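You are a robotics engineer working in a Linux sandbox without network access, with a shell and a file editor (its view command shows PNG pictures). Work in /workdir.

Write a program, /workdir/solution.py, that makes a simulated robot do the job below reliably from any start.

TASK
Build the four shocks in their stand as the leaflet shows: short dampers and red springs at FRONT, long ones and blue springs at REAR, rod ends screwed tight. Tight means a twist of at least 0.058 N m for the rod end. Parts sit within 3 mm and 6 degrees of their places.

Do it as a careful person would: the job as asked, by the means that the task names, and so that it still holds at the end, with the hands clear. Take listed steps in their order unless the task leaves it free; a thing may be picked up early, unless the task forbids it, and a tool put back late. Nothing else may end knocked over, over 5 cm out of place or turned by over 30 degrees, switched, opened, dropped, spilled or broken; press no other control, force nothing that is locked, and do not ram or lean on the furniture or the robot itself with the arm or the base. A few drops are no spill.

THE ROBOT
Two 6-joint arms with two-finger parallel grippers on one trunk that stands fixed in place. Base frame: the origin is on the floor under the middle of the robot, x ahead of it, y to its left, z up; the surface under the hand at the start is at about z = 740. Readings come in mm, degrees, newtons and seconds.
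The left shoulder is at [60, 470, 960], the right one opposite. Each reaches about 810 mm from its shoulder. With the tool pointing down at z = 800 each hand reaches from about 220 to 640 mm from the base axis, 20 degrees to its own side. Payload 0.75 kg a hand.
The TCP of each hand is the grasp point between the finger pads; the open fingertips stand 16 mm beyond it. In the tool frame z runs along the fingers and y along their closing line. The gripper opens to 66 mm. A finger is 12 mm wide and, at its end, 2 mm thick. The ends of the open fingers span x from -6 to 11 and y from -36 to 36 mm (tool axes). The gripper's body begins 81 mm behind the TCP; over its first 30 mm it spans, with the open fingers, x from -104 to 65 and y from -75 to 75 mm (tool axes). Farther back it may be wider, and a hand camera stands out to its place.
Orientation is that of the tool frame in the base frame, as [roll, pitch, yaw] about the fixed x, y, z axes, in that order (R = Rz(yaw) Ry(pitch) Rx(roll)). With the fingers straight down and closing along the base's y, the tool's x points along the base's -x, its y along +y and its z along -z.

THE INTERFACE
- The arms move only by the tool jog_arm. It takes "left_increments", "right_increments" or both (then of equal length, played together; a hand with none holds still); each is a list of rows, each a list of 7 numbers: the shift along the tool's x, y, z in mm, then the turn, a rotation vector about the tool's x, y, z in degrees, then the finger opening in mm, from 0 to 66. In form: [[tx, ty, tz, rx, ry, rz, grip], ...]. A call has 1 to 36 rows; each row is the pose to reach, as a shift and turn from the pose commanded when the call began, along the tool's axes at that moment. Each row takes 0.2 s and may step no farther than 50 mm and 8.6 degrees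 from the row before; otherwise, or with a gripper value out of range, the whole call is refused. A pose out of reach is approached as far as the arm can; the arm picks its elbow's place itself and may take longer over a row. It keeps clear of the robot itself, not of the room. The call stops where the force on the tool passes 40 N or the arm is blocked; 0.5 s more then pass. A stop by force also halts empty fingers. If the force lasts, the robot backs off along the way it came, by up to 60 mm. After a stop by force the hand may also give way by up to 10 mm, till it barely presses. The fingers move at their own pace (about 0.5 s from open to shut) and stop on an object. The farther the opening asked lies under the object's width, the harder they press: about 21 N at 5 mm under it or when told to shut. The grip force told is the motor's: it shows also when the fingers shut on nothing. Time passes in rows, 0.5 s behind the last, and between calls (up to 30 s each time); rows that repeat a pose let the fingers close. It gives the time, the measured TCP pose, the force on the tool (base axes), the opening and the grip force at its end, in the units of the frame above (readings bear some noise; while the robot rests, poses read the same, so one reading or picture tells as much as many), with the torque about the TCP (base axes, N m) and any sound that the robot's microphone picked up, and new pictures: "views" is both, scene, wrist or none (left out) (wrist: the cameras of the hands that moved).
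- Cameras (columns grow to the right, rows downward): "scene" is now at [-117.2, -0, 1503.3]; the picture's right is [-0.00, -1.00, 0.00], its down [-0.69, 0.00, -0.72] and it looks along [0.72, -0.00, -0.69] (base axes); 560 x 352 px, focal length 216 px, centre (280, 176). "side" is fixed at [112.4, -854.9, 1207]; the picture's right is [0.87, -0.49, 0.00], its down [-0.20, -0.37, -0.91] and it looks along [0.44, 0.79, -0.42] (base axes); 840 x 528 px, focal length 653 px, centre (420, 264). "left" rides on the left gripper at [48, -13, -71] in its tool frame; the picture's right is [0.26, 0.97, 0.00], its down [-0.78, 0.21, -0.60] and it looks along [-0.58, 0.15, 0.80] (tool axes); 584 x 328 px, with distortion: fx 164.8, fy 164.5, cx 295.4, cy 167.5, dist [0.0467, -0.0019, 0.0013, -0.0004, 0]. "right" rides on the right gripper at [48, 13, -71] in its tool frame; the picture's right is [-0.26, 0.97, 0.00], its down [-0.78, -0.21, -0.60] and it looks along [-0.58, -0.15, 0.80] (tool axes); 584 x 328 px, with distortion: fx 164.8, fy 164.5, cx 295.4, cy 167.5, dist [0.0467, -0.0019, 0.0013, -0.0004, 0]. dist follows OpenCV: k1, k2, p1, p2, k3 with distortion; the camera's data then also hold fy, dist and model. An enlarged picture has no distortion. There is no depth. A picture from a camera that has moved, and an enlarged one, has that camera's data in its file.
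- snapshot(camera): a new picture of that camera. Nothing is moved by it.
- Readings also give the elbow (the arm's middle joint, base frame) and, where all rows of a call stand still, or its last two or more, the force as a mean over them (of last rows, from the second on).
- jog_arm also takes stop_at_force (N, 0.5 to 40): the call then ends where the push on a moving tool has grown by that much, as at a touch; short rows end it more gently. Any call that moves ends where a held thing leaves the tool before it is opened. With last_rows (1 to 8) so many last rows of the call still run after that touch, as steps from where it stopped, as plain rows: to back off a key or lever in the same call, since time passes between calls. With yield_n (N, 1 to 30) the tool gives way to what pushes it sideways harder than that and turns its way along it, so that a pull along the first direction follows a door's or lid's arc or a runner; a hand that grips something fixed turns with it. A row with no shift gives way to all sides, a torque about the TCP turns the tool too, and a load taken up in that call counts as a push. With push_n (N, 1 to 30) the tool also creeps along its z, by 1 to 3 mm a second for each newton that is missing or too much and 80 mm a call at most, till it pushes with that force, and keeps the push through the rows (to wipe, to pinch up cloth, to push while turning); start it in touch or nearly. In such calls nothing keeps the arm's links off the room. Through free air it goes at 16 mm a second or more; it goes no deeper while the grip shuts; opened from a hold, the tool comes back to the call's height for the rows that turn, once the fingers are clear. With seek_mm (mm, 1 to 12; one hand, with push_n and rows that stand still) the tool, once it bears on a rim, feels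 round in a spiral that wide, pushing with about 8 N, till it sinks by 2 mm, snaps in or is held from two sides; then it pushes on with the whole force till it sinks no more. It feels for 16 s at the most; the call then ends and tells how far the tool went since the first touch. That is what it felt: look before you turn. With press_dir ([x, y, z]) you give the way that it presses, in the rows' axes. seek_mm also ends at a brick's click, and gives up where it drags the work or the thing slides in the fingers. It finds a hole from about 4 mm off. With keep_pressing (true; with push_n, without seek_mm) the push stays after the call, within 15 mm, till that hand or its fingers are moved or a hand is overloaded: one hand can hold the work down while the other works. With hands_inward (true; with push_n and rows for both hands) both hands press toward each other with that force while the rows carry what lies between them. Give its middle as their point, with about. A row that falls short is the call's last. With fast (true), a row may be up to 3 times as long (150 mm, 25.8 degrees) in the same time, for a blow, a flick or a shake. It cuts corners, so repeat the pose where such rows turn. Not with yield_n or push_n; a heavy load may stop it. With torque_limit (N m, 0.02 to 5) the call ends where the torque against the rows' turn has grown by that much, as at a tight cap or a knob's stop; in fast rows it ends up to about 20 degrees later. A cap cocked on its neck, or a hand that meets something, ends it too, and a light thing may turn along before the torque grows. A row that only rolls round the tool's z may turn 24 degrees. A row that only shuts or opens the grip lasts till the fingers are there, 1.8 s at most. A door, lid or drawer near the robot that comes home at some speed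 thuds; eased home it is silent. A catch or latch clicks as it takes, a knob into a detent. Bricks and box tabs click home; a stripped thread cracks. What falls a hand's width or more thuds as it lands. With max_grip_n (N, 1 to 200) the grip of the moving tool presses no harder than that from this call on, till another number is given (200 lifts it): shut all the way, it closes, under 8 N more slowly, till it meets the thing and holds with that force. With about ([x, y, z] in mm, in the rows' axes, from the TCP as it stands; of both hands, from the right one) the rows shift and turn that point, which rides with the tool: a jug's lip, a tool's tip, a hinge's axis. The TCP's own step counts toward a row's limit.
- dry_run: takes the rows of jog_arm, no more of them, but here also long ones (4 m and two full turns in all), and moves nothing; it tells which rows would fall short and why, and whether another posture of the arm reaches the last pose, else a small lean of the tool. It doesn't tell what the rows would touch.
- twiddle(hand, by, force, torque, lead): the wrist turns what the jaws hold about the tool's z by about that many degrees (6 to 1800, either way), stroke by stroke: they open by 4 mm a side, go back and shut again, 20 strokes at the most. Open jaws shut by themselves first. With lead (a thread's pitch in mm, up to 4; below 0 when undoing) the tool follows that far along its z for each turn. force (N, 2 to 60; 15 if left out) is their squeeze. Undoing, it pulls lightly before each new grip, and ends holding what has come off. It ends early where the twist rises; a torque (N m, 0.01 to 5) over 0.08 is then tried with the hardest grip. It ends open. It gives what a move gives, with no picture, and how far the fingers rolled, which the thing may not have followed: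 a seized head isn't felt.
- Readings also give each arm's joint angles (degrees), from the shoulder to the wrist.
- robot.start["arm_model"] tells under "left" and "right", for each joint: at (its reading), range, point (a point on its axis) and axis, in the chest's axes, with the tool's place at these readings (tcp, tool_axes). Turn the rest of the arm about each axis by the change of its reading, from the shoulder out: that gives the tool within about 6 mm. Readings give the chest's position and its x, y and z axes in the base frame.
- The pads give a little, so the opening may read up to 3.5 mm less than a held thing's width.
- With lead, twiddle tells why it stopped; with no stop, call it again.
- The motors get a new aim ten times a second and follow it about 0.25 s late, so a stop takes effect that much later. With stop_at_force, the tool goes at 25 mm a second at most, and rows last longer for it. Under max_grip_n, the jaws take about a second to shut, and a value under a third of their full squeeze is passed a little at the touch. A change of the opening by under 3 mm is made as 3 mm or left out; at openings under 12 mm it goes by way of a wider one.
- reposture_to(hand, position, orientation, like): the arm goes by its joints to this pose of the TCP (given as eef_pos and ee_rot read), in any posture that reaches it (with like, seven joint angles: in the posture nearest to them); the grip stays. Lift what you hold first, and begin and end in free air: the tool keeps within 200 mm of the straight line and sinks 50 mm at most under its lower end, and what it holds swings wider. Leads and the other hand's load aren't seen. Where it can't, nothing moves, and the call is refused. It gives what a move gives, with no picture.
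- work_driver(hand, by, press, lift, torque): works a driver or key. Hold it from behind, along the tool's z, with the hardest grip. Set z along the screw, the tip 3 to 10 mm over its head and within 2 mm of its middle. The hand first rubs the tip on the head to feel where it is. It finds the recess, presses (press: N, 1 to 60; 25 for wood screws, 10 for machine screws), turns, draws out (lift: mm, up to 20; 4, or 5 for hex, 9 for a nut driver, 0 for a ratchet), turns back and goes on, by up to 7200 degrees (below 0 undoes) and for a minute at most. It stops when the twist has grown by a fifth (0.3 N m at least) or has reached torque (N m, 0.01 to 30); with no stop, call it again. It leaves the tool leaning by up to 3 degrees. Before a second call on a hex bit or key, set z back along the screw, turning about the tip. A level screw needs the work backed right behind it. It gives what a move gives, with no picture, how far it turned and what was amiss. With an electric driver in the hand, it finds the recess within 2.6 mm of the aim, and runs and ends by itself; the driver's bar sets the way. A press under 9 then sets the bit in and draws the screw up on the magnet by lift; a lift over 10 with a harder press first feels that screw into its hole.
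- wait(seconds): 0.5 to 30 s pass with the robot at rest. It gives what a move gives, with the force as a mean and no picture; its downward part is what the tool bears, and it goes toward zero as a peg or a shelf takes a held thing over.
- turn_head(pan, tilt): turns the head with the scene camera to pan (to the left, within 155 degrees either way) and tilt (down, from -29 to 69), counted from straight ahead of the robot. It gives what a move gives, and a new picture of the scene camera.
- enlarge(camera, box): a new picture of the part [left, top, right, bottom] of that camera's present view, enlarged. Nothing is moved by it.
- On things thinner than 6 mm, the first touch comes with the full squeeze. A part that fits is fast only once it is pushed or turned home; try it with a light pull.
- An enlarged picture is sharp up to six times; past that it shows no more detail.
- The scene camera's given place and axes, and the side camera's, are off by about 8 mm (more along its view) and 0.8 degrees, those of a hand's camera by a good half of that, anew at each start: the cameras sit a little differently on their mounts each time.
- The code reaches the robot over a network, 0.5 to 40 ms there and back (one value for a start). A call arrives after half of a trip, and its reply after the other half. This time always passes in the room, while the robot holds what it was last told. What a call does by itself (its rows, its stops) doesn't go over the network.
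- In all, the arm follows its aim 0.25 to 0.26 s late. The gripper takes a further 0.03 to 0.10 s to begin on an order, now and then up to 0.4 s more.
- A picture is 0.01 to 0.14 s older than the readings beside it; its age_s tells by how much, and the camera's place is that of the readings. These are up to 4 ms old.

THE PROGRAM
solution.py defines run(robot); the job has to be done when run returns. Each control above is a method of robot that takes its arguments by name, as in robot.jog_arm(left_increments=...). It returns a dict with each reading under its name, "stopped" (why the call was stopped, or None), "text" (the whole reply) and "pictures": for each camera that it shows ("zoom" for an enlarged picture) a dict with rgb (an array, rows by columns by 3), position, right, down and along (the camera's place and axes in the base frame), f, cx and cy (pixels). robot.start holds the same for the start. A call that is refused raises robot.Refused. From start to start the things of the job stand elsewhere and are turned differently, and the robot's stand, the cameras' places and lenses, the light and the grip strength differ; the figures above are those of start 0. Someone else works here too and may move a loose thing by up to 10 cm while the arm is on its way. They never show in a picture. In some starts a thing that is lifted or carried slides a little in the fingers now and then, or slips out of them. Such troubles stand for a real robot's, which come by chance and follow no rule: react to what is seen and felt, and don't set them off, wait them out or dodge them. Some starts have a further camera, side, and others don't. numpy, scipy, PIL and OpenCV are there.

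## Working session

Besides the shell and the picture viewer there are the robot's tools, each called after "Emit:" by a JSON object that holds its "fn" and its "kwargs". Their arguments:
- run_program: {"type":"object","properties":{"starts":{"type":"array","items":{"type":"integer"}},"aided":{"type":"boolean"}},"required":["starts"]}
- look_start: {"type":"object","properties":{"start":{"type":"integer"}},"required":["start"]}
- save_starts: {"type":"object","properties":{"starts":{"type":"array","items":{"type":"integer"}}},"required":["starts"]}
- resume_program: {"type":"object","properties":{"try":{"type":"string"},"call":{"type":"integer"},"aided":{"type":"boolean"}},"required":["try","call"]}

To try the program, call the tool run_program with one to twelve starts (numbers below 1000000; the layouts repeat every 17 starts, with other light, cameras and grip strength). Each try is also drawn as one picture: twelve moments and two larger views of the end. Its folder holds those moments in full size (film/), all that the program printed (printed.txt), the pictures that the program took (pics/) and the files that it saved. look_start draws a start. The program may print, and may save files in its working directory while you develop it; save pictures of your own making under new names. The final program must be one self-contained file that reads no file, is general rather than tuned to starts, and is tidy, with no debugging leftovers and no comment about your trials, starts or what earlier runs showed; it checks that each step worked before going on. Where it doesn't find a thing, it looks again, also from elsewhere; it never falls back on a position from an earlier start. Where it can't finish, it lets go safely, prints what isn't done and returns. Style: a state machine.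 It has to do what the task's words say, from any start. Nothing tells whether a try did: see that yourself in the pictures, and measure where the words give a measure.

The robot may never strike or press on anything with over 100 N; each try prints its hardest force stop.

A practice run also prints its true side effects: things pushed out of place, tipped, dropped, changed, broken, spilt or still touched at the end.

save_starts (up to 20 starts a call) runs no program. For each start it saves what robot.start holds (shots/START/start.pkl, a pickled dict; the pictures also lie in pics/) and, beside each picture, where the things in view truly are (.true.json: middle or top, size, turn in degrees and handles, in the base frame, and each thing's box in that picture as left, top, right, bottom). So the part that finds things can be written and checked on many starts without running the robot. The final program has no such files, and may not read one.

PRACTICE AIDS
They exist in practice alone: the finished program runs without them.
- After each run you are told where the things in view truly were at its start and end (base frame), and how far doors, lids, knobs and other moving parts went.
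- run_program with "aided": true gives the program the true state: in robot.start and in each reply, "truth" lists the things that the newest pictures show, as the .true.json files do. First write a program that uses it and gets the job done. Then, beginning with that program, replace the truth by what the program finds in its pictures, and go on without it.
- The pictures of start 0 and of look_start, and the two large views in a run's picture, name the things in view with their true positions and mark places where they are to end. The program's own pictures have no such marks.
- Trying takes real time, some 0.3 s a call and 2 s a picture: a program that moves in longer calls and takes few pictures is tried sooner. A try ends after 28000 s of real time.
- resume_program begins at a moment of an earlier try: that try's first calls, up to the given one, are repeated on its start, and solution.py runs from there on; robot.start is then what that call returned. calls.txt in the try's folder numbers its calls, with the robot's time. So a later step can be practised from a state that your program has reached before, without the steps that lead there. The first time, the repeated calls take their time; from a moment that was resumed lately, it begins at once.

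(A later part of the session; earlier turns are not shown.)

```bash
cd /workdir; cat src/a_geom.py src/b_view.py
```

```text
import copy
import itertools
from collections import namedtuple

import cv2
import numpy as np
from scipy import ndimage
from scipy.optimize import least_squares
from scipy.spatial import cKDTree
from scipy.spatial.transform import Rotation

# World frame: mm and degrees, z = 0 on the mat, x and y along the mat's printed grid.
X, Y, Z = np.eye(3)
GRID = 50.0
MAT_HEIGHT = 740.0


class Trouble(Exception):
    """A step did not work out; the state machine takes stock and tries again."""


# ---------------------------------------------------------------- geometry

def norm(v):
    return np.linalg.norm(v, axis=-1)


def unit(v):
    v = np.asarray(v, float)
    return v / np.maximum(norm(v), 1e-9)[..., None]


def sin(a):
    return np.sin(np.radians(a))


def cos(a):
    return np.cos(np.radians(a))


def atan2(y, x):
    return np.degrees(np.arctan2(y, x))


def wrap(a, period=360.0):
    return (a + period / 2) % period - period / 2


def dot(a, b):
    return np.sum(a * b, axis=-1)


def stack(*columns):
    return np.stack(np.broadcast_arrays(*columns), -1).astype(float)


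def heading(a):
    return stack(cos(a), sin(a), 0)


def rot(vector):
    return Rotation.from_rotvec(np.radians(vector)).as_matrix()


def rotvec(R):
    return np.degrees(Rotation.from_matrix(R).as_rotvec())


def rot_z(a):
    c, s = cos(a), sin(a)
    return stack(c, -s, 0, s, c, 0, 0, 0, 1).reshape(np.shape(a) + (3, 3))


def rot_y(a):
    c, s = cos(a), sin(a)
    return stack(c, 0, s, 0, 1, 0, -s, 0, c).reshape(np.shape(a) + (3, 3))


def attitude(azimuth, lean):
    """Tool axes with a level closing line and the fingers leaning from straight down toward azimuth."""
    return rot_z(azimuth) @ rot_y(180.0 - lean)


def azimuth(R):
    """The way that a tool faces, read off its closing line."""
    return atan2(-R[0, 1], R[1, 1])


def leaning(R):
    return atan2(-R[2, 0], -R[2, 2])


def angle(a, b):
    return atan2(norm(np.cross(a, b)), dot(a, b))


def turn_between(a, b):
    return rot(unit(np.cross(a, b)) * angle(a, b))


# ---------------------------------------------------------------- pictures

def sample(image, uv):
    """Bilinear values of image at the pixel positions uv, zero outside it; a mask of bytes reads from 0 to 1."""
    flat = uv.reshape(-1, 2).astype(np.float32)
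    count = len(flat)
    flat = np.vstack([flat, np.zeros((512 - count % 512, 2), np.float32)]).reshape(-1, 512, 2)
    values = cv2.remap(image, flat, None, cv2.INTER_LINEAR, borderMode=cv2.BORDER_CONSTANT)
    values = values / np.float32(255 if image.dtype == np.uint8 and image.ndim == 2 else 1)
    return values.reshape((-1,) + image.shape[2:])[:count].reshape(uv.shape[:-1] + image.shape[2:])


def ramp(x, zero, one):
    return np.clip((x - zero) / (one - zero), 0, 1)


def as_bytes(mask):
    return (255 * mask + 0.5).astype(np.uint8)


class View:
    """A picture with its lens and the camera's pose (p, R)."""

    def __init__(self, picture, mat=None):
        self.rgb = picture["rgb"].astype(np.float32)
        self.size = np.array(self.rgb.shape[1::-1])
        self.focal = np.array([picture["f"], picture.get("fy", picture["f"])], float)
        self.centre = np.array([picture["cx"], picture["cy"]], float) - 0.5
        self.dist = picture.get("dist")
        axes = np.array([picture["right"], picture["down"], picture["along"]], float).T
        self.R = Rotation.from_matrix(axes).as_matrix()
        self.p = np.array(picture["position"], float)
        self.mat = mat_colour(self.rgb) if mat is None else mat
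        self.blocked = np.zeros(self.rgb.shape[:2], np.uint8)
        self.maps = {}
        self.demand = 0.62    # the share of an outline that has to be in view for a full match

    def distort(self, xy):
        if self.dist is None:
            return xy
        k1, k2, p1, p2, k3 = self.dist
        x, y = xy[..., 0], xy[..., 1]
        r2 = np.minimum(x * x + y * y, 9.0)
        k = 1 + r2 * (k1 + r2 * (k2 + r2 * k3))
        return np.stack([x * k + 2 * p1 * x * y + p2 * (r2 + 2 * x * x),
                         y * k + p1 * (r2 + 2 * y * y) + 2 * p2 * x * y], -1)

    def pixels(self, local):
        return self.distort(local[..., :2] / np.maximum(local[..., 2:], 1e-3)) * self.focal + self.centre

    def project(self, points):
        return self.pixels((np.asarray(points, float) - self.p) @ self.R)

    def local_rays(self, uv):
        seen = (np.asarray(uv, float) - self.centre) / self.focal
        xy = seen
        for _ in range(0 if self.dist is None else 12):
            xy = xy + 0.75 * (seen - self.distort(xy))
        return np.concatenate([xy, np.ones_like(xy[..., :1])], -1)

    def rays(self, uv):
        return unit(self.local_rays(uv) @ self.R.T)

    def hit(self, uv, height):
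        """Where the rays through uv meet the level plane at that height."""
        rays = self.rays(uv)
        return self.p + rays * ((height - self.p[2]) / np.minimum(rays[..., 2], -1e-3))[..., None]

    def inside(self, uv, margin=0.0):
        return ((uv >= margin) & (uv <= self.size - 1 - margin)).all(-1)

    def scale(self, point):
        """Pixels to the millimetre at that point."""
        return self.focal[0] / max((point - self.p) @ self.R[:, 2], 20.0)

    def lit_like(self, other):
        """Gives this picture the exposure of another one from the same place."""
        uv = np.stack(np.meshgrid(*(np.arange(4, n - 4, 7) for n in self.size)), -1)
        there = other.project(other.p + self.rays(uv))
        both = other.inside(there)
        self.rgb *= (sample(other.rgb, there)[both].mean(0) + 1) / (sample(self.rgb, uv)[both].mean(0) + 1)
        return self

    def block(self, points, margin):
        """Marks the outline of these points, and so many pixels round it, as hidden."""
        hull = cv2.convexHull(np.clip(self.project(points), -5000, 5000).astype(np.int32))
        cv2.fillConvexPoly(self.blocked, hull, 255)
        cv2.polylines(self.blocked, [hull], True, 255, int(2 * margin) + 1)

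    def masked(self, outlines, margin=0.7):
        """A copy with these sets of points, and so many mm round them, hidden."""
        view = copy.copy(self)
        view.blocked = self.blocked.copy()
        for points in outlines:
            view.block(points, margin * view.scale(points.mean(0)))
        return view

    def shaded(self):
        """A copy in which only deeper darkness counts as black, for things that lie in a shadow."""
        view = copy.copy(self)
        view.mat, view.maps = 0.6 * self.mat, {}
        return view

    def smooth(self):
        if "smooth" not in self.maps:
            self.maps["smooth"] = cv2.GaussianBlur(self.rgb, (0, 0), 0.8)
        return self.maps["smooth"]

    def colour(self, name):
        """A mask of how well each pixel has the named colour."""
        if name not in self.maps:
            strips = [colours(strip.astype(np.float32), self.mat) for strip in np.array_split(self.smooth(), self.size[1] // 100)]
            self.maps.update({key: np.concatenate([strip[key] for strip in strips]) for key in strips[0]})
        return self.maps[name]


def colours(rgb, mat):
    """Masks of the colours that the things have, judged against the mat's colour."""
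    light = np.maximum(np.maximum(rgb[..., 0], rgb[..., 1]), rgb[..., 2]) / np.float32(mat[1])
    red, blue = cv2.split(chroma(rgb) - chroma(mat).astype(np.float32))
    lit, tint = ramp(light, 0.2, 0.35), np.abs(red - blue)
    pale = np.maximum(ramp(red + blue, 0.11, 0.22), ramp(light, 1.22, 1.35))
    return dict(black=as_bytes(ramp(light, 0.56, 0.36) * np.maximum(1 - lit, ramp(tint, 0.7, 0.4))),
                white=as_bytes(ramp(light, 0.7, 0.95) * pale * ramp(tint, 0.45, 0.3)),
                red=as_bytes(lit * ramp(red, 0.4, 0.7) * ramp(blue + 0.25 * red, -0.05, 0.1)),
                blue=as_bytes(lit * ramp(blue, 0.3, 0.55) * ramp(blue - red, 0.3, 0.6)),
                wood=as_bytes(lit * ramp(red, 0.18, 0.28) * ramp(blue, -0.06, -0.16)),
                mat=as_bytes(lit * ramp(np.hypot(red, blue), 0.17, 0.1) * (1 - pale)))


def chroma(rgb):
    """Red and blue against green, on a log scale that leaves out the brightness."""
    logs = np.log(np.maximum(rgb, 0) + 6)
    return logs[..., ::2] - logs[..., 1:2]


def mat_colour(picture):
    """The mat's colour in this picture: the middle of the greenest large share of its pixels."""
    rgb = cv2.blur(picture, (5, 5))[::4, ::4].reshape(-1, 3)
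    tint = chroma(rgb)
    green = (rgb[:, 1] > 55) & (tint[:, 0] < 0.02) & (tint[:, 1] < -0.02) & (tint.min(1) > -0.7)
    if green.sum() < 30:
        return np.array([115.0, 150.0, 120.0])
    rgb, tint = rgb[green], tint[green]
    greenest = tint.sum(1) < np.percentile(tint.sum(1), 15) + 0.1
    return np.median(rgb[greenest], axis=0)


class GridLocator:
    """Finds a camera's pose over the mat from the mat's grid lines."""

    def __init__(self, view):
        self.view = view
        mat = view.mat
        smooth = cv2.GaussianBlur(view.rgb, (0, 0), 1.0)
        green = (norm(chroma(smooth) - chroma(mat)) < 0.13) & (smooth[..., 1] > 0.45 * mat[1])
        green = cv2.morphologyEx(green.astype(np.uint8), cv2.MORPH_CLOSE, np.ones((3, 3)))
        self.mat = cv2.erode(green, np.ones((5, 5)), borderValue=0).astype(np.float32)
        light = view.rgb.mean(2)
        around = cv2.medianBlur(np.clip(np.round(light), 0, 255).astype(np.uint8), 11).astype(np.float32)
        self.lines = np.clip(np.log((light + 4) / (around + 4)), -0.08, 0.15) * self.mat

    def locate(self, doubt):
        """Refines the view's pose, which is good to doubt degrees; returns its standard errors or None."""
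        view = self.view
        p, R = view.p, view.R
        for span in ([0.0, 3.0] if doubt <= 1 else [doubt]):
            for view.p, view.R in (self.guesses(span) if span else [(p, R)]):
                errors = self.refine()
                view.p = np.r_[p[:2] + wrap(view.p[:2] - p[:2], GRID), view.p[2]]
                if errors is not None and norm(rotvec(view.R @ R.T)) < 1.5 + 1.5 * span:
                    return errors
            view.p, view.R = p, R
        return None

    def line_rays(self):
        """Rays through the clearest line pixels."""
        smooth = cv2.GaussianBlur(self.lines, (0, 0), 1.0)
        dy, dx = np.gradient(smooth)
        xx, xy, yy = (cv2.GaussianBlur(a, (0, 0), 3.5) for a in (dx * dx, dx * dy, dy * dy))
        strength = np.maximum(smooth, 0) * np.hypot(xx - yy, 2 * xy) / (xx + yy + 1e-12)
        rows, columns = np.nonzero(cv2.erode(self.mat, np.ones((7, 7))))
        rays = self.view.rays(np.c_[columns, rows])
        steep = np.flatnonzero(rays[:, 2] < -0.5)
        best = steep[np.argsort(-strength[rows, columns][steep])[:min(len(steep) // 15, 2000)]]
        return rays[best[::len(best) // 500 + 1]]

    def guesses(self, span):
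        """Poses under which the line pixels fall on a lattice, the best first."""
        view, rays = self.view, self.line_rays()
        if len(rays) < 100:
            return []
        tilts, yaws = (1.2 * np.arange(-n, n + 1) for n in (int(span / 1.6 + 1), int(span / 1.1 + 1)))
        turns = rot(np.stack(np.meshgrid(tilts, tilts, yaws), -1).reshape(-1, 3))
        seen = (turns @ rays.T).astype(np.float32)
        flat = seen[:, :2] / -seen[:, 2:]
        found = []
        for height in view.p[2] + np.arange(-4 - 1.6 * span, 6 + 1.6 * span, 4.0):
            phase = flat * np.float32(height * 2 * np.pi / GRID)
            waves = np.cos(phase).sum(2) + 1j * np.sin(phase).sum(2)
            score = np.sqrt(np.abs(waves)).sum(1)
            k = score.argmax()
            xy = view.p[:2] + wrap(-np.angle(waves[k]) / (2 * np.pi) * GRID - view.p[:2], GRID)
            found.append((score[k], np.r_[xy, height], turns[k] @ view.R))
        return [item[1:] for item in sorted(found, key=lambda item: -item[0])[:3]]

    def pieces(self):
        """Half-cell pieces of grid line in view, each as a row of points."""
        view = self.view
        line, along = (a.ravel() for a in np.meshgrid(np.arange(-20, 21), np.arange(-20, 21, 0.5)))
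        along = along[:, None] + np.linspace(0.04, 0.46, 12)
        line = line[:, None] + 0 * along
        xy = np.concatenate([np.stack([line, along], -1), np.stack([along, line], -1)])
        points = np.concatenate([(xy + np.round(view.p[:2] / GRID)) * GRID, 0 * xy[..., :1]], -1)
        local = (points[:, 6] - view.p) @ view.R
        distance = norm(local)
        near = distance < min(2.8 * view.focal[0], 4 * view.p[2])
        return points[near & (local[:, 2] > 0.3 * distance) & view.inside(view.pixels(local))]

    def refine(self):
        view = self.view
        pieces = self.pieces()
        if len(pieces) < 20:
            return None
        for reach in (4.0, 2.5, 2.0):
            uv = view.project(pieces)
            along = uv[:, -1] - uv[:, 0]
            across = unit(along[:, ::-1] * [-1, 1])
            offsets = np.arange(-reach - 1.5, reach + 1.51, 0.5)
            band = uv[:, :, None] + across[:, None, None] * offsets[:, None]
            clear = sample(self.mat, band).mean((1, 2)) > 0.8
            profile = ndimage.gaussian_filter1d(sample(self.lines, band).mean(1), 1.0, axis=1)
            peak = profile[:, 3:-3].argmax(1) + 3
            before, top, after = (profile[np.arange(len(peak)), peak + k] for k in (-1, 0, 1))
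            shift = offsets[peak] + 0.25 * (before - after) / np.minimum(before - 2 * top + after, -1e-6)
            good = clear & (top > 0.008) & (top >= before) & (top >= after)
            if good.sum() < 20:
                return None
            points, across = pieces[good].mean(1), across[good]
            seen = (view.project(points) * across).sum(1) + shift[good]
            quality = np.minimum(top[good] / 0.03, 1) ** 2 * np.minimum(norm(along[good]) / 12, 1)

            def misfit(change):
                local = (points - view.p - change[:3]) @ (rot(change[3:]) @ view.R)
                return seen - (view.pixels(local) * across).sum(1)

            for step in range(1, 7):
                error = misfit(np.zeros(6))
                slope = np.array([error - misfit(0.01 * e) for e in np.eye(6)]).T / 0.01
                weight = quality / (1 + (error / max(0.35, reach * 0.6 ** step)) ** 2) ** 2
                spread = np.linalg.inv(slope.T @ (slope * weight[:, None]) + 1e-4 * np.eye(6))
                change = spread @ (slope.T @ (weight * error))
                view.p, view.R = view.p + change[:3], rot(change[3:]) @ view.R
        fitting = (np.abs(error) < 0.6).sum()
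        if fitting < 20 or fitting < 0.65 * clear.sum():
            return None
        return 0.2 * np.sqrt(np.diag(spread))
```

```bash
cd /workdir; cat src/d_parts.py src/d_sight.py
```

```text
# ---------------------------------------------------------------- the parts and the gripper

def ring(radius, z, count=32):
    a = np.arange(count) * 360.0 / count
    return stack(radius * cos(a), radius * sin(a), z)


def lathe(*profile):
    """Corner points of a convex turned piece with these (radius, height) steps."""
    return np.concatenate([ring(radius, z) for radius, z in profile])


def eye(z, *profile):
    """A turned piece on edge at that height, with its bore along x."""
    return lathe(*profile)[:, ::-1] + z * Z


def patch(half_x, half_y, y):
    return np.array([[sx * half_x, y + sy * half_y, 0.0] for sx in (-1, 1) for sy in (-1, 1)])


def block(xs, ys, zs, step):
    """Points over the surface of a box."""
    axes = [np.linspace(low, high, int((high - low) / step) + 2) for low, high in (xs, ys, zs)]
    points = np.stack(np.meshgrid(*axes), -1).reshape(-1, 3)
    return points[((points == points.min(0)) | (points == points.max(0))).any(1)]


PAD = np.array([2.7, 0.0, 11.0])    # middle of the fingertips' pads in the tool frame
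FINGER = np.array([[-68, -30, 26, 5, 31], [-40, -27, 26, 4, 29], [-20, -18, 18, 3, 19],
                   [0, -9, 12, 1, 9], [16, -2, 8, 0, 2]], float)    # z, x from, x to, y from, y to
HAND = [((-40, 30), (-76, 76), (-108, -68)), ((-45, 28), (-32, 32), (-240, -108)),
        ((-117, -55), (-28, 28), (-152, -92)), ((36, 62), (-24, 24), (-90, -71))]
HAND_POINTS = np.concatenate([block(*box, step=24) for box in HAND])


def finger_points(gap, zs=(16, 12, 7, 1, -6, -14, -22, -31, -40, -54, -68)):
    x0, x1, y0, y1 = (np.interp(zs, FINGER[:, 0], column) for column in FINGER.T[1:])
    finger = np.concatenate([stack(x, y + gap / 2, zs) for x in (x0, (x0 + x1) / 2, x1) for y in (y0, y1)])
    return finger, finger * [1, -1, 1]


def gripper_points(gap):
    return np.concatenate([*finger_points(gap), HAND_POINTS])


def beyond(*excess):
    """Signed distance from a box, given how far a point lies outside it along each axis."""
    excess = stack(*excess)
    return norm(np.maximum(excess, 0)) + np.minimum(excess.max(-1), 0)


def gripper_distance(points, gap):
    """How far these points, given in the tool's frame, are from the hand."""
    x, y, z = points[..., 0], np.abs(points[..., 1]), points[..., 2]
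    x0, x1, y0, y1 = (np.interp(z, FINGER[:, 0], column) for column in FINGER.T[1:])
    boxes = [((x0, x1), (y0 + gap / 2, y1 + gap / 2), FINGER[[0, -1], 0])] + HAND
    return np.min([beyond(*(np.maximum(low - v, v - high) for v, (low, high) in zip((x, y, z), box))) for box in boxes], 0)


class Shape:
    """Convex pieces of one colour (None: known by edges alone), and covers that may hide some of their outline.

    On a creased shape the pieces are listed from the top down, and each also shows against those behind it.
    """

    def __init__(self, colour, pieces, covers=(), solid=True, creased=False):
        self.colour, self.pieces, self.covers = colour, list(pieces), list(covers)
        self.solid, self.creased, self.roughness = solid, creased, 0.06 if solid else 0.3


def damper_shape(neck, tab=False):
    pieces = [lathe((9.75, 35), (9.75, neck - 8.5), (6.7, neck - 6.2)), lathe((6.7, neck - 6.2), (5.8, neck))]
    if tab:
        pieces.append(np.array([[x * sx, y * sy, z] for x, y, z in ((3.1, 3.4, 0), (3.1, 6, 3.8), (3.1, 6, 14.7))
                                for sx in (-1, 1) for sy in (-1, 1)]))
    return Shape("black", pieces, [lathe((11.5, 14.7), (11.5, 24.5)), lathe((13, 28), (13, 35))])


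CUP = Shape("white", [lathe((12.5, 7.9), (7.05, 14)), lathe((12.5, 3.8), (12.5, 7.9))], creased=True)
CUP_EDGES = Shape(None, [ring(2.3, 14), ring(7.05, 14), *CUP.pieces, lathe((8.75, -0.1), (10, 3.8)), ring(8.75, -0.1)], creased=True)
STAND_TOP, RACK_TOP, BOARD_TOP = 25.5, 22.0, 13.8
SLOT_PLACES = 56.0 * np.array([1.5, 0.5, -0.5, -1.5])    # along the stand, from FRONT to REAR
STAND = [Shape("red", [patch(19, 12, 56)]), Shape("blue", [patch(19, 12, -56)]),
         Shape("black", [patch(3.9, 6.4, y) for y in SLOT_PLACES])]
ROD_END = Shape("black", [lathe((5.1, 0), (5.5, 0.4), (5.5, 9.7), (3.7, 13)),
                          eye(18, (6.1, -3.7), (7, -2.9), (7, 2.9), (6.1, 3.7))])


KINDS = ["damper", "spring", "cup", "rod end"]    # in the leaflet's order
TAB = 14.7


class Part:
    """A part with its foot at p and its axis along R's z; an eye's bore runs along R's x."""

    def __init__(self, kind, long=False, p=np.zeros(3), R=np.eye(3)):
        self.kind, self.p, self.R = kind, np.array(p, float), R
        self.round = kind in ("spring", "cup")
        self.long = long and kind in ("damper", "spring")
        self.extra = extra = 16.0 * self.long
        self.neck = neck = 73.0 + 12 * self.long
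        # Outline as (radius, top) steps; height of its coloured middle; height, gap and opening of its grip.
        self.steps, self.middle, self.waist, self.gaps, self.opening = {
            "damper": ([(6.5, TAB), (13, 35), (9.75, neck), (2, 108 + extra)], 14 + neck / 2, neck - 19, (16.5, 20), 30),
            "spring": ([(12.5, 58 + extra)], 29 + extra / 2, 44 + extra, (21.5, 25.5), 36),
            "cup": ([(12.5, 9), (9.5, 14)], 9, 9.2, (21.5, 25.5), 36),
            "rod end": ([(5.5, 11), (7, 25)], 9, 18.5, (6, 14.2), 26)}[kind]
        self.height, self.radius = self.steps[-1][1], max(self.steps)[0]
        self.shape = {"damper": damper_shape(neck), "cup": CUP, "rod end": ROD_END,
                      "spring": Shape("blue" if long else "red", [lathe((11.9, 0.3), (11.9, 57.7 + extra))], solid=False)}[kind]
        self.seat = None

    def __str__(self):
        return {"damper": ("short ", "long "), "spring": ("red ", "blue ")}.get(self.kind, [""])[self.long] + self.kind

    def detail(self, held=False):
        """The shape by which the part is measured; a standing damper's tab is hidden in its slot."""
        if self.kind == "damper" and (held or not self.upright()):
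            return damper_shape(self.neck, tab=True)
        return CUP_EDGES if self.kind == "cup" else self.shape

    def moved(self, p, R):
        part = copy.copy(self)
        part.p, part.R = np.array(p, float), R
        return part

    def hull(self):
        """Sets of points round the part as it stands, one for each step of its outline."""
        bottoms = [0] + [top for _, top in self.steps]
        return [lathe((radius, bottom), (radius, top)) @ self.R.T + self.p for (radius, top), bottom in zip(self.steps, bottoms)]

    def in_hand(self):
        return np.concatenate(self.moved(*self.seat).hull())

    def at(self, height):
        return self.p + height * self.R[:, 2]

    def ends(self):
        """The ends of the stretch by which the part is recognised."""
        return [self.at(35 * (self.kind == "damper" and self.upright())), self.at(min(self.height, self.neck))]

    def upright(self):
        return self.R[2, 2] > 0.9

    def beads(self):
        """The part as a row of balls: x, y, z and radius."""
        heights = np.linspace(4, self.height - 4, int(self.height / 8) + 1)
        return np.array([[*self.at(h), next(radius for radius, top in self.steps if top >= h)] for h in heights])

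    def posts(self):
        """The part as upright posts: rows of x, y, radius and top."""
        if self.upright():
            return [[*self.at(top)[:2], radius, self.at(top)[2]] for radius, top in self.steps]
        return [[x, y, radius, z + radius] for x, y, z, radius in self.beads()]

    def distance(self, other):
        a, b = self.beads()[:, None], other.beads()
        return (norm(a[..., :3] - b[..., :3]) - a[..., 3] - b[..., 3]).min()

    def rests(self):
        """The ways in which the part may rest, the usual one first: its middle's height over the floor, and attitudes."""
        def turned(tilt, period=360, roll=0):
            return rot_z(np.arange(0, period, 15.0)) @ rot_y(tilt) @ rot_z(roll)

        upright = np.eye(3)[None]
        return {"damper": [(self.middle - TAB, upright), (11.3, turned(95))],
                "spring": [(self.middle, upright), (12.5, turned(90))],
                "cup": [(self.middle, upright), (12.6, turned(45)), (12.5, turned(90)), (8.5, turned(130)), (5.0, rot_y(180)[None])],
                "rod end": [(self.middle, turned(0, 180)), (5.1, turned(95)), (6.2, turned(85, roll=90))]}[self.kind]

    def resting(self, point, R, height=None):
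        """The part with that attitude and with its middle, or that height of its axis, at the point."""
        return self.moved(point - (self.middle if height is None else height) * R[:, 2], R)

    def floor(self):
        pieces = [piece @ self.R.T + self.p for piece in ROD_END.pieces] if self.kind == "rod end" else self.hull()
        return max(np.concatenate(pieces)[:, 2].min(), 0.0)


class Slab:
    """A block on the mat; with a slope it leans back along its own x."""

    def __init__(self, middle, yaw, half, top, slope=0.0):
        self.middle, self.yaw, self.half, self.top, self.slope = middle * [1, 1, 0], yaw, half, top, slope

    def aside(self, points):
        u, v, z = np.moveaxis((points - self.middle) @ rot_z(self.yaw), -1, 0)
        return np.maximum(np.abs(u - self.slope * z) - self.half[0], np.abs(v) - self.half[1])

    def pegs(self):
        along = heading(self.yaw + 90)
        return [self.middle + y * along + (self.top + 6) * Z for y in (-63, -21, 21, 63) if self.top == BOARD_TOP]

    def corners(self):
        return np.concatenate([patch(*self.half, 0) + z * Z for z in (0, self.top)]) @ rot_z(self.yaw).T + self.middle


class Obstacles:
    """Everything on the mat as upright posts, slabs and the tops of pegs; higher is always clearer."""

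    ROOM, PEG = 12.0, 2.2
    TILES = stack(np.arange(5.0, 1000, 10)[:, None], np.arange(-795.0, 800, 10), 0)

    def __init__(self, posts, slabs, pegs=()):
        self.posts, self.slabs, self.pegs = np.array(posts, float).reshape(-1, 4), slabs, np.reshape(pegs, (-1, 3))
        self.tops = np.full(self.TILES.shape[:2], -np.inf)
        self.balls = [np.zeros((0, 4))]
        for x, y, radius, top in self.posts:
            self.balls += [stack(x, y, np.arange(top - radius, max(top - 48, 0), -6.0), radius),
                           np.c_[ring(radius, top, int(radius / 1.5)) + [x, y, 0], np.zeros(int(radius / 1.5))]]
            low, high = (self.tile(np.array([x, y]) + sign * (radius + self.ROOM)) for sign in (-1, 1))
            area = self.tops[low[0]:high[0] + 1, low[1]:high[1] + 1]
            np.maximum(area, top, out=area)
        self.balls = np.concatenate(self.balls)
        for slab in slabs:
            self.tops = np.maximum(self.tops, np.where(slab.aside(self.TILES) < self.ROOM + 7, slab.top, -np.inf))

    def tile(self, xy):
        return np.clip((xy + [0, 800]) // 10, 0, np.array(self.tops.shape) - 1).astype(int)

    def ceiling(self):
        return self.posts[:, 3].max(initial=131.0) + 14

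    def clearance(self, points, floor=0.0):
        """The least distance, up to ROOM, from each set of points to an obstacle that rises above the floor."""
        tile = self.tile(points[..., :2])
        close = points[..., 2] < self.tops[tile[..., 0], tile[..., 1]] + self.ROOM
        near, least = points[close], np.full(close.shape, self.ROOM)
        room = np.full(len(near), self.ROOM)
        for x, y, radius, top in self.posts:
            some = np.flatnonzero((np.abs(near[:, 0] - x) < radius + self.ROOM) & (np.abs(near[:, 1] - y) < radius + self.ROOM))
            room[some] = np.minimum(room[some], beyond(norm(near[some, :2] - [x, y]) - radius, near[some, 2] - top))
        for slab in self.slabs:
            if slab.top > floor + 3:
                room = np.minimum(room, beyond(slab.aside(near), near[:, 2] - slab.top))
        least[close] = room
        return least.min(-1)

    def room(self, p, R, gap, floor=0.0):
        """The clearance of the hand at each pose; thin posts are also checked against its solid shape."""
        balls = self.balls[norm(self.balls[:, :2] - p[:, :2].mean(0)) < 220 + norm(np.ptp(p, axis=0))]
        local = (balls[:, :3] - p[:, None]) @ R
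        close = (np.abs(local[..., 1]) < 95) & (np.abs(local[..., 0] + 24) < 115) & (local[..., 2] < 35)
        least = np.full(close.shape, self.ROOM)
        least[close] = gripper_distance(local[close], gap) - np.broadcast_to(balls[:, 3], close.shape)[close]
        return np.minimum(least.min(-1, initial=self.ROOM), self.clearance(gripper_points(gap) @ R.mT + p[:, None], floor))

    def peg_room(self, p, R, gap):
        """The clearance of the pegs from the fingers and from the space that these sweep as they close."""
        local = (np.r_[self.pegs - 2 * Z, self.pegs - 5 * Z] - p[:, None]) @ R
        local[..., 1] = np.maximum(np.abs(local[..., 1]), gap / 2 + 1)
        return (gripper_distance(local, gap) - self.PEG).min(-1, initial=self.ROOM)
# ---------------------------------------------------------------- fitting shapes to pictures

def evidence(view, shape, point):
    """Where the picture has the shape's colour; a spring's coils are closed into one patch."""
    colour = view.colour(shape.colour)
    if shape.solid:
        return colour
    reach = 7.0 * view.scale(point)
    key = shape.colour, round(np.log(reach) * 4)
    if key not in view.maps:
        pad = int(reach) + 2
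        away = cv2.distanceTransform(np.pad(colour < 128, pad, constant_values=True).astype(np.uint8), cv2.DIST_L2, 5)
        depth = cv2.distanceTransform((away < reach).astype(np.uint8), cv2.DIST_L2, 5)[pad:-pad, pad:-pad]
        view.maps[key] = cv2.GaussianBlur(as_bytes(ramp(depth - reach, -1.0, 1.0)), (0, 0), 1.0)
    return view.maps[key]


def outline(view, shape, p, R, spacing=0.8):
    """Points of the shape (in its own frame) that make its outline in the view, and the outward normals."""
    hulls, from_below = [], shape.creased and (view.p - p) @ R[:, 2] < 7
    for points in shape.pieces[::-1 if from_below else 1] + shape.covers:
        uv = view.project(points @ R.T + p)
        order = cv2.convexHull(uv.astype(np.float32), returnPoints=False)[:, 0]
        along = np.roll(uv[order], -1, 0) - uv[order]
        hulls.append((points[order], uv[order], unit(along[:, ::-1] * [1, -1]), norm(along)))
    found, scale = [], view.scale(p)
    for k, (points, uv, normals, lengths) in enumerate(hulls[:len(shape.pieces)]):
        ends = np.cumsum(lengths)
        at = np.arange(0, ends[-1], max(spacing * scale, ends[-1] / 150))
        edge = np.searchsorted(ends, at, "right")
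        share = ((ends[edge] - at) / lengths[edge])[:, None]
        spots = share * points[edge] + (1 - share) * np.roll(points, -1, 0)[edge]
        beyond = view.project(spots @ R.T + p) + 0.3 * scale * normals[edge]
        free = np.ones(len(at), bool)
        for _, corners, outward, _ in hulls[:k] + ([] if shape.creased else hulls[k + 1:]):
            free &= (beyond @ outward.T - dot(corners, outward)).max(1) > 0
        found.append((spots[free], normals[edge][free]))
    return [np.concatenate(column) for column in zip(*found)]


def match(views, shape, p, R, shifts=np.zeros((1, 3))):
    """For each shift of the pose: how far the shape's colour, or any contrast, ends at its outline (1 at best)."""
    hits, count, whole = 0.0, 0.0, 5
    for view in views:
        if not view.inside(view.project(p), -60 * view.scale(p)):
            continue
        points, normals = outline(view, shape, p, R, spacing=1.6)
        step = ((1.2 if shape.colour else 0.5) * view.scale(p) + 1.0) * normals
        uv = view.project(points @ R.T + p + shifts[:, None])
        seen = view.inside(uv + step) * (1 - sample(view.blocked, uv + step)) * (1 - sample(view.blocked, uv - step))
        if shape.colour:
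            inner, outer = (sample(evidence(view, shape, p), uv + side) for side in (-step, step))
            edge = inner * (1 - (0.4 if shape.creased else 0.8) * outer)
        else:
            across, along = (norm(np.log((sample(view.smooth(), uv + side) + 8) / (sample(view.smooth(), uv - side) + 8)))
                             for side in (step, step[:, ::-1] * [-1, 1]))
            edge = ramp(across - 1.5 * along, 0.01, 0.12)
        hits = hits + (seen * edge).sum(1)
        count, whole = count + seen.sum(1), max(whole, len(points))
    return np.zeros(len(shifts)) + hits / np.maximum(count, views[0].demand * whole * min(len(views), 2))


def spread(radius, step, axes=(X, Y)):
    """Shifts that fill a disc."""
    ticks = step * np.arange(-int(radius / step), int(radius / step) + 1)
    shifts = np.stack(np.meshgrid(ticks, ticks), -1).reshape(-1, 2)
    return shifts[norm(shifts) <= radius] @ np.array(axes)


def search(views, shape, poses, shifts):
    """The best of these poses under the best of these shifts, as (score, p, R)."""
    best = (-1.0, None, None)
    for p, R in poses:
        scores = match(views, shape, p, R, shifts)
        if scores.max() > best[0]:
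            best = scores.max(), p + shifts[scores.argmax()], R
    return best


def edges(view, shape, p, R, reach):
    """The outline's points in view, their normals, and where along these the picture has the shape's edge."""
    points, normals = outline(view, shape, p, R)
    scale = view.scale(p)
    uv = view.project(points @ R.T + p)
    side = int(max(0.35 * scale, 2))
    span = int(max(reach * scale, 2))
    band = uv[:, None] + normals[:, None] * np.arange(-span - side, span + side + 1)[:, None]
    near = slice(span, span + 2 * side + 1)
    seen = view.inside(band[:, near]).all(1) & (sample(view.blocked, band[:, near]).max(1) < 0.5)
    points, normals, uv, band = points[seen], normals[seen], uv[seen], band[seen]
    if not seen.any():
        return points, normals, np.zeros(0), np.zeros(0)
    colour = sample(evidence(view, shape, p), band) if shape.colour else np.ones(band.shape[:2])
    values = np.sqrt(sample(view.rgb, band) / view.mat[1]) if shape.solid else colour[..., None]
    slope = norm(ndimage.gaussian_filter1d(values, max(1.0, 0.08 * scale), axis=1, order=1, mode="nearest"))
    usable = view.inside(band, 2) * (1 - sample(view.blocked, band))
    strength = (slope * usable)[:, side:-side] * colour[:, :-2 * side] * (1 - (0.4 if shape.creased else 0.9) * colour[:, 2 * side:])
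    strength *= 1 - 0.4 * np.linspace(-1, 1, 2 * span + 1) ** 2
    peak, rows = strength[:, 1:-1].argmax(1) + 1, np.arange(len(points))
    before, top, after = (slope[rows, peak + side + k] for k in (-1, 0, 1))
    fine = np.clip(0.5 * (before - after) / np.minimum(before - 2 * top + after, -1e-6), -1, 1)
    quality = np.minimum(strength[rows, peak] / 0.012, 1) ** 2
    return points, normals, dot(uv, normals) + peak - span + fine, quality


def fit(views, shapes, p, R, doubt, pivot=None, frame=np.eye(3), start=None, reaches=(2.5, 1.5, 0.8, 0.5)):
    """Refines a pose by the shapes' edges in the views; returns it and the share of the outline that fits.

    doubt holds the standard errors of the given pose: shifts along the frame's axes and turns round the pivot.
    """
    pivot, doubt = p if pivot is None else pivot, np.array(doubt, float)

    def posed(x):
        turn = rot(frame @ x[3:])
        return pivot + turn @ (p - pivot) + frame @ x[:3], turn @ R

    x, share = np.zeros(6), 0.0
    if start is not None:
        x[3:] = rotvec(start[1] @ R.T) @ frame
        x[:3] = (start[0] - posed(x)[0]) @ frame
    for reach in reaches:
        found = [(view, shape, *edges(view, shape, *posed(x), reach)) for view in views for shape in shapes]
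        quality = np.concatenate([item[-1] for item in found])
        if len(quality) < 10:
            return *posed(x), 0.0

        def misfit(x):
            now_p, now_R = posed(x)
            return np.concatenate([(seen - dot(view.project(points @ now_R.T + now_p), normals)) / view.scale(p)
                                   for view, _, points, normals, seen, _ in found])

        noise = np.concatenate([np.full(len(points), shape.roughness + 0.5 / view.scale(p)) for view, shape, points, *_ in found])
        for step in range(4):
            error = misfit(x)
            slope = np.array([error - misfit(x + 0.01 * e) for e in np.eye(6)]).T / 0.01
            weight = quality / (2 * noise) ** 2 / (1 + (error / np.maximum(reach * 0.6 ** step, 1.5 * noise)) ** 2) ** 2
            x = x + np.linalg.solve(slope.T @ (slope * weight[:, None]) + np.diag(doubt ** -2),
                                    slope.T @ (weight * error) - x / doubt ** 2)
        share = ((np.abs(misfit(x)) < 0.15 + 1.5 * noise) & (quality > 0.3)).mean()
    return *posed(x), share


def locate(views, shape, poses, shifts, doubt, pivot, yaws=(0.0,)):
    """Searches round each pose and fits the likeliest finds, turning them round that height of their axis.

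    Returns the best as (p, R, match, share of the outline that fits).
    """
    finds = sorted((search(views, shape, [pose], shifts) for pose in poses), key=lambda find: -find[0])[:5]
    fits = [fit(views, [shape], p, R @ rot_z(yaw), doubt, p + pivot * R[:, 2]) for _, p, R in finds for yaw in yaws]
    return max(((p, R, match(views, shape, p, R)[0], share) for p, R, share in fits), key=lambda find: find[2] + 2 * find[3])
```

```bash
cd /workdir; cat src/e_bench.py; cat dev/hooks.py; cat build.sh
```

```text
# ---------------------------------------------------------------- what stands where

CELL = 2.5
CELLS = stack(np.arange(190, 860, CELL)[:, None], np.arange(-660, 660, CELL), 0)


def chart(views, points, picture):
    """What picture(view) shows at these points in each view; nan where they are hidden."""
    layers = []
    for view in views:
        uv = view.project(points)
        layers.append(np.where(view.inside(uv) & (sample(view.blocked, uv) < 0.5), sample(picture(view), uv), np.nan))
    return np.array(layers)


def shown(views, height, colour):
    """The cells over which some view shows that colour."""
    return (chart(views, CELLS + height * Z, lambda view: view.colour(colour)) > 0.5).any(0)


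def morph(mask, operation, radius):
    size = 2 * int(radius / CELL) + 1
    disc = cv2.getStructuringElement(cv2.MORPH_ELLIPSE, (size, size))
    return cv2.morphologyEx(np.pad(mask, size).astype(np.uint8), operation, disc)[size:-size, size:-size] > 0


def blobs(mask, least_area, cells=CELLS):
    """The cells of each connected patch of at least that many square mm."""
    count, labels, stats, _ = cv2.connectedComponentsWithStats(mask.astype(np.uint8))
    return [cells[labels == k] for k in range(1, count) if stats[k, cv2.CC_STAT_AREA] * CELL ** 2 >= least_area]


def bare(views, part):
    """Whether some view shows the mat or a board through the part's place."""
    heights = part.middle + part.height * np.linspace(-0.15, 0.15 + 0.25 * (part.kind == "rod end"), 5)
    for view in views:
        points = np.array([part.at(h) + spread(3.1, 1.5, view.R.T[:2]) for h in heights])
        ground = np.maximum(chart([view], points, lambda view: view.colour("mat")), chart([view], points, lambda view: view.colour("wood")))
        own = chart([view], points, lambda view: evidence(view, part.shape, part.p))
        if part.radius * view.scale(part.p) > 3 and ground.mean() > 0.75 and own.mean() < 0.05:
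            return True
    return False


class Bench:
    """The stand with the parts mounted in each slot, the loose parts, and what else is in the way."""

    def __init__(self):
        self.stand = self.table = None
        self.boards, self.leaflet, self.deck, self.loose = {}, [], [], []
        self.shocks = [[] for _ in SLOT_PLACES]
        self.tight = [False] * len(SLOT_PLACES)

    def slot(self, index):
        p, R = self.stand
        return p + SLOT_PLACES[index] * R[:, 1]

    def mounted(self):
        return [part for shock in self.shocks for part in shock]

    def due(self, index, kind, long=None):
        """A part of that kind at its final place in that slot."""
        long = index >= 2 if long is None else long
        height = {"damper": 0, "spring": 34, "cup": 88, "rod end": 101.8}[kind] + 16 * long * (kind in KINDS[2:])
        return Part(kind, long, self.slot(index) + (height - TAB) * Z, self.stand[1])

    def wanting(self, part):
        """The slots that still lack a part of that sort."""
        return [index for index, shock in enumerate(self.shocks)
                if len(shock) <= KINDS.index(part.kind) and str(self.due(index, part.kind)) == str(part)]

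    def parked(self, index):
        """The loose damper that waits in that slot, if any."""
        return next((part for part in self.loose if part.kind == "damper" and norm((part.p - self.slot(index))[:2]) < 6), None)

    def vacant(self):
        return [index for index, shock in enumerate(self.shocks) if not shock and not self.parked(index)]

    def stand_slabs(self):
        if self.stand is None:
            return []
        p, R = self.stand
        return [Slab(p, atan2(R[1, 0], R[0, 0]), (23, half), top) for half, top in ((121, STAND_TOP), (143, 8))]

    def obstacles(self, *left_out, more=()):
        parts = [part for part in self.loose + self.mounted() if part not in left_out] + list(more)
        boards = list(self.boards.values())
        pegs = [peg for board in boards for peg in board.pegs()
                if not any(part.upright() and norm((part.p - peg)[:2]) < 6 for part in self.loose)]
        return Obstacles([post for part in parts for post in part.posts()], self.stand_slabs() + boards + self.leaflet + self.deck, pegs)

    def missing(self):
        """One part of each sort that is short, and how many are."""
        names = [str(part) for part in self.loose + self.mounted()]
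        sorts = [(Part(kind, long), 2) for kind in KINDS[:2] for long in (False, True)] + [(Part(kind), 4) for kind in KINDS[2:]]
        return [(part, count - names.count(str(part))) for part, count in sorts if names.count(str(part)) < count]

    def lacking(self):
        return sum(count for _, count in self.missing())

    def find_stand(self, views):
        found = []
        for cells in blobs(shown(views, STAND_TOP, "red"), 400):
            shifts, p = spread(8, 2.0), cells.mean(0) + [0, -56, STAND_TOP]
            for R in rot_z(np.array([0.0, -4, 4])):
                scores = sum(match(views, shape, p, R, shifts) for shape in STAND) / len(STAND)
                found.append((scores.max(), p + shifts[scores.argmax()], R))
        score, p, R = max(found, key=lambda item: item[0], default=(0, None, None))
        if score > 0.5:
            self.stand = fit(views, STAND, p, R, [3, 3, 0.2, 0.02, 0.02, 3])[:2]

    def find_table(self, views):
        """Finds the leaflet, by the long straight edge at which the mat ends, and the mat's free extent."""
        layers = chart(views, CELLS, lambda view: view.colour("mat"))
        share = ((np.nansum(layers, 0) + 0.03) / (np.isfinite(layers).sum(0) + 0.1)).astype(np.float32)
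        found = []
        for yaw in np.arange(-25.0, 26.0):
            places = stack(np.arange(590, 850, CELL)[:, None], np.arange(-500, 500, CELL), 0) @ rot_z(yaw).T
            mat = sample(share, (places - CELLS[0, 0])[..., 1::-1] / CELL)
            score = ndimage.uniform_filter1d(mat[:-16] - mat[3:-13] - 0.2 * mat[16:], int(430 / CELL), axis=1)
            row, column = np.unravel_index(score.argmax(), score.shape)
            found.append((score.max(), Slab(places[row, column] + 94 * heading(yaw), yaw, (92, 222), 300, 0.3)))
        self.leaflet = [max(found, key=lambda item: item[0])[1]]
        table = morph(morph(morph((layers > 0.5).any(0), cv2.MORPH_OPEN, 8), cv2.MORPH_CLOSE, 70), cv2.MORPH_ERODE, 15)
        self.table = table & ~np.any([slab.aside(CELLS) < 3 for slab in self.stand_slabs() + self.leaflet], 0)

    def find_boards(self, views):
        """Finds the dampers' rack and the rod ends' peg board."""
        wood = shown(views, 1, "wood") & shown(views, BOARD_TOP - 1, "wood") & self.table
        wood &= ~shown(views, 0, "mat") & ~shown(views, BOARD_TOP - 1, "mat")
        for cells in blobs(morph(morph(wood, cv2.MORPH_OPEN, 3), cv2.MORPH_CLOSE, 16), 4000):
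            middle, size, yaw = cv2.minAreaRect(cells[:, :2].astype(np.float32))
            yaw, size = (yaw, size) if size[0] < size[1] else (yaw + 90, size[::-1])
            top = RACK_TOP if size[0] + size[1] > 235 else BOARD_TOP
            if size[1] > 155:
                self.boards[top] = Slab(np.r_[middle, 0], wrap(yaw, 180), np.array(size) / 2 + 1, top)

    def floor(self, points):
        """The height of the mat or board under these points."""
        return np.max([0 * points[..., 0]] + [top * (board.aside(points) < 0) for top, board in self.boards.items()], 0)

    def gone(self, views):
        return [part for part in self.loose + self.mounted() if bare(views, part)]

    def forget(self, parts):
        self.loose = [part for part in self.loose if part not in parts]
        for index, shock in enumerate(self.shocks):
            while any(part in parts for part in shock):
                shock.pop()
                self.tight[index] = False

    def forget_loose(self):
        self.loose = [part for part in self.loose if any(part is self.parked(index) for index in range(4))]

    def proposals(self, views, sort):
        """Resting poses in which a part of that sort would explain a patch of its colour, each with its score."""
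        floor, small = self.floor(CELLS), sort.height < 30
        for order, (height, attitudes) in enumerate(sort.rests()):
            points = CELLS + (floor + height)[..., None] * Z
            layers = chart(views, points, lambda view: cv2.blur(view.colour(sort.shape.colour), (5, 5)))
            agreed = ((layers > 0.3).sum(0) > (layers <= 0.3).sum(0)) & self.table
            if sort.kind == "damper" and order == 0:
                rack = self.boards.get(RACK_TOP)
                agreed &= rack is not None and (floor == RACK_TOP) & (np.abs((CELLS - rack.middle) @ heading(rack.yaw)) < 12)
            for cells in blobs(morph(agreed, cv2.MORPH_CLOSE, 3), 12 if small else 150, points):
                middle = cells.mean(0)
                poses = [(middle - sort.middle * R[:, 2], R) for R in attitudes]
                score, p, R = search(views, sort.shape, poses[::1 + small], cells[::len(cells) // 150 + 1] - middle)
                if score > 0.3:
                    turns = np.arange(-15.0, 16.0, 15 if small else 3) if len(attitudes) > 1 else np.zeros(1)
                    poses = [(p + sort.middle * (R - other)[:, 2], other) for other in rot_z(turns) @ R]
                    score, p, R = search(views, sort.shape if small else sort.moved(p, R).detail(), poses, spread(2.6 if small or not order else 7.5, 1.2))
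                    yield score - 0.03 * (order > 0), sort.moved(p, R)

    def refine(self, views, part, reach):
        """Fits a resting part to the views, in the ways that it may rest; returns the match and the share that fits."""
        middle, rests, small = part.at(part.middle), part.rests(), part.height < 30
        poses = [part.moved(part.p, R) for R in rests[0][1] @ part.R] if part.upright() else []
        if small or not part.upright():
            ground = np.r_[middle[:2], self.floor(middle)]
            poses += [part.resting(ground + height * Z, R) for height, attitudes in rests[not small:] for R in attitudes
                      if small or angle(R[:, 2], part.R[:, 2]) < 50]
        rolls = np.arange(0, 180, 12.0) if part.kind == "damper" and not part.upright() else [0.0]
        turn = 0.1 if part.upright() and part.kind in KINDS[:2] else 15
        part.p, part.R, *quality = locate(views, part.detail(), [(pose.p, pose.R) for pose in poses], spread(reach, 1.0),
                                          [2, 2, 0.5, 0.05, 0.05, turn], part.middle, rolls)
        return quality

    def find_mounted(self, views):
        """Adds the missing parts that these views show at their places in the stand."""
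        for index, shock in enumerate(self.shocks):
            if len(shock) < len(KINDS) and not self.parked(index):
                due = [self.due(index, KINDS[len(shock)], long) for long in ([None] if shock else [False, True])]
                score, part = max(((match(views, part.shape, part.p, part.R)[0], part) for part in due), key=lambda item: item[0])
                if score > 0.55 and any(str(sort) == str(part) for sort, _ in self.missing()) and not bare(views, part):
                    (shock if index in self.wanting(part) else self.loose).append(part)

    def find_parts(self, views, least):
        """Adds the loose parts, not yet accounted for, that match these views at least that well; returns whether there were any."""
        before = len(self.loose)
        outlines = [slab.corners() for slab in self.stand_slabs()]
        views = [view.masked(outlines + [piece for part in self.loose + self.mounted() for piece in part.hull()], 1.5) for view in views]
        low = [view.masked([slab.corners() for slab in self.leaflet]) for view in views]
        found = [item for sort, _ in self.missing() for item in self.proposals(low if sort.height < 30 else views, sort)]
        for score, part in sorted(found, key=lambda item: -item[0] - 0.1 * (item[1].kind == "damper")):
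            wanted = any(str(sort) == str(part) for sort, _ in self.missing())
            apart = all(part.distance(other) > -6 for other in self.loose)
            if wanted and apart and score > least and match(views, part.shape, part.p, part.R)[0] > least - 0.08:
                self.refine(views, part, 2.0)
                if part.kind == "damper" and part.upright():
                    part.R = rot_z(self.boards[RACK_TOP].yaw)
                self.loose.append(part)
                views = [view.masked(part.hull(), 0.5) for view in views]
        return len(self.loose) > before


import pickle,time,os,sys,traceback,zlib
np.set_printoptions(precision=1,suppress=True,linewidth=200)
NOTES=[]; PICS={}; TRACE=[]; STROKES=[]; DEV={}
def _f(x):
    if isinstance(x,(float,np.floating)): return '%.2f'%x if abs(x)<1 else '%.1f'%x
    if isinstance(x,np.ndarray): return '('+','.join('%.1f'%v for v in x.ravel())+')'
    return str(x)
def note(*a):
    NOTES.append(' '.join(map(_f,a))); open('notes.txt','a').write(NOTES[-1]+'\n')
def trace(x): TRACE.append(x)
def traced():
    t=[x for x in TRACE if x[2]<2.5][:1]+TRACE[-1:]; n=len(TRACE); TRACE.clear(); return '%d:'%n+''.join(map(_f,t))
def roll(A): return np.array(A.reply[A.side+'_wrist_torque'])@A.forward(A.q)[1][:,2]
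TW=[]
def twisted(A,t):
    if len(t)>1: TW.append('['+'/'.join('%d'%round(100*x) for x in t)+']')
    elif DEV.get('lastn')!=DEV['robot'].n: TW.append('%d'%round(100*t[0]))
    DEV['lastn']=DEV['robot'].n
def stroked(A,start,now,error,gap,stopped): STROKES.append('%.0f>%.0f e%.1f g%.1f/%.1f t%s%s'%(start,now,error,gap,A.gap,','.join(TW),' MET' if stopped else '')); TW.clear()
def near(d):
    if d<75: note('NEAR',d,[x.name for x in traceback.extract_stack()[-6:-2]])
def strokes():
    t='\n   '+' | '.join(STROKES); STROKES.clear(); return t
def dump(v):
    return dict(v.__dict__,rgb=cv2.imencode('.jpg',np.clip(v.rgb,0,255).astype(np.uint8),[1,96,cv2.IMWRITE_JPEG_SAMPLING_FACTOR,cv2.IMWRITE_JPEG_SAMPLING_FACTOR_444])[1],blocked=cv2.imencode('.png',(v.blocked>127).astype(np.uint8))[1],maps={})
def keep(name,v,shape=None,p=None,R=None):
    PICS['%d h%d %s'%(len(PICS),DEV['job'].hops,name)]=(dump(v),None if shape is None else outline(v,shape,p,R)[0]@R.T+p,(p,R))
def shot(job,views):
    for v in views: keep('pano',v)
    note('  parts',' '.join('%s%s(%d,%d,%d)'%(short(p),'' if p.upright() else '_',*p.at(p.height/2)) for p in job.bench.loose))
def short(p):
    c={'damper':'d','spring':'s','cup':'c','rod end':'e'}[p.kind]; return c.upper() if p.long else c
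def describe(h):
    f=lambda R:'%d/%d'%(round(azimuth(R)),round(atan2(-R[2,0],-R[2,2])))
    return '%s%s(%d,%d) %s %s>%s%s c%.0f @%d'%(short(h.part),'' if h.part.upright() else '_',*h.part.at(h.part.waist)[:2],h.arm.side[0].upper()+'N'*isinstance(h,Nudge)+('P%d%+d'%(h.pinch,h.aside) if h.pinch else ''),f(h.part.R@h.grasp),f(h.goal.R@h.grasp),'#%d'%h.slot if h.slot is not None else '(%d,%d)'%tuple(h.goal.at(h.goal.waist)[:2])+'_'*(not h.goal.upright()),h.cost,DEV['robot'].n)
class Count:
    def __init__(s,robot,n=0): s.r=robot; s.n=n; s.start=robot.start; s.Refused=robot.Refused
    def __getattr__(s,k):
        f=getattr(s.__dict__['r'],k)
        def g(**a):
            s.n+=1; r=f(**a)
            if r.get('stopped'): note('STOPPED',s.n,str(r['stopped'])[:150],[x.name for x in traceback.extract_stack()[-7:-1]])
            for l in r.get('text','').split('\n'):
                if l.lower().startswith(('sound','heard')) or 'sound' in l.split(':')[0]: note('SOUND',s.n,l[:100],[x.name for x in traceback.extract_stack()[-5:-1]])
            return r
        return g
def checkpoint(job):
    robot=DEV['robot']
    class Pk(pickle.Pickler):
        def persistent_id(s,o): return 'robot' if o is robot else o.__name__ if isinstance(o,type) and globals().get(o.__name__) is o and o.__module__==Count.__module__ else None
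    for A in job.arms: A.reply={k:v for k,v in A.reply.items() if k!='pictures'}
    with open('ck%d.pkl'%(job.hops+1),'wb') as f: Pk(f).dump((robot.n,job))
def restore(path,robot):
    class Up(pickle.Unpickler):
        def persistent_load(s,k): return robot if k=='robot' else globals()[k]
    robot.n,obj=Up(open(path,'rb')).load()
    if not hasattr(obj,"askew"): obj.askew=[False]*4
    if not hasattr(obj,"threads"): obj.threads=[Thread() for _ in range(4)]
    for A in obj.arms: A.force=getattr(A,'force',200.0)
    return obj
RESUME=None; UNTIL=999
_choose=Job.choose
def _ch(self):
    if self.hops>=UNTIL: checkpoint(self); return self.finish
    return _choose(self)
_ch.__name__='choose'; Job.choose=_ch
def run(robot):
    robot=DEV['robot']=Count(robot); t=time.time()
    try:
        job=DEV['job']=restore(RESUME,robot) if RESUME else Job(robot)
        job.run(job.choose if RESUME else job.calibrate)
    except Exception: note('CRASH',traceback.format_exc()[-700:])
    finally:
        pickle.dump((PICS,DEV.get('tw',[])),open('log.pkl','wb'))
        print('hops',DEV['job'].hops,'calls',robot.n,'%.0f s cpu %.0f mem %d'%(time.time()-t,time.process_time(),__import__('resource').getrusage(0).ru_maxrss/1024),[n[8:90] for n in NOTES if n.startswith('TROUBLE')][:6],[n[:110] for n in NOTES if n.startswith(('STOPPED','SOUND'))][:4],[n for n in NOTES if n.startswith('CRASH')])
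#!/bin/bash
# build.sh [dev files...]: library + given dev files -> solution.py
cat src/*.py "$@" > solution.py; python3 -m py_compile solution.py
```

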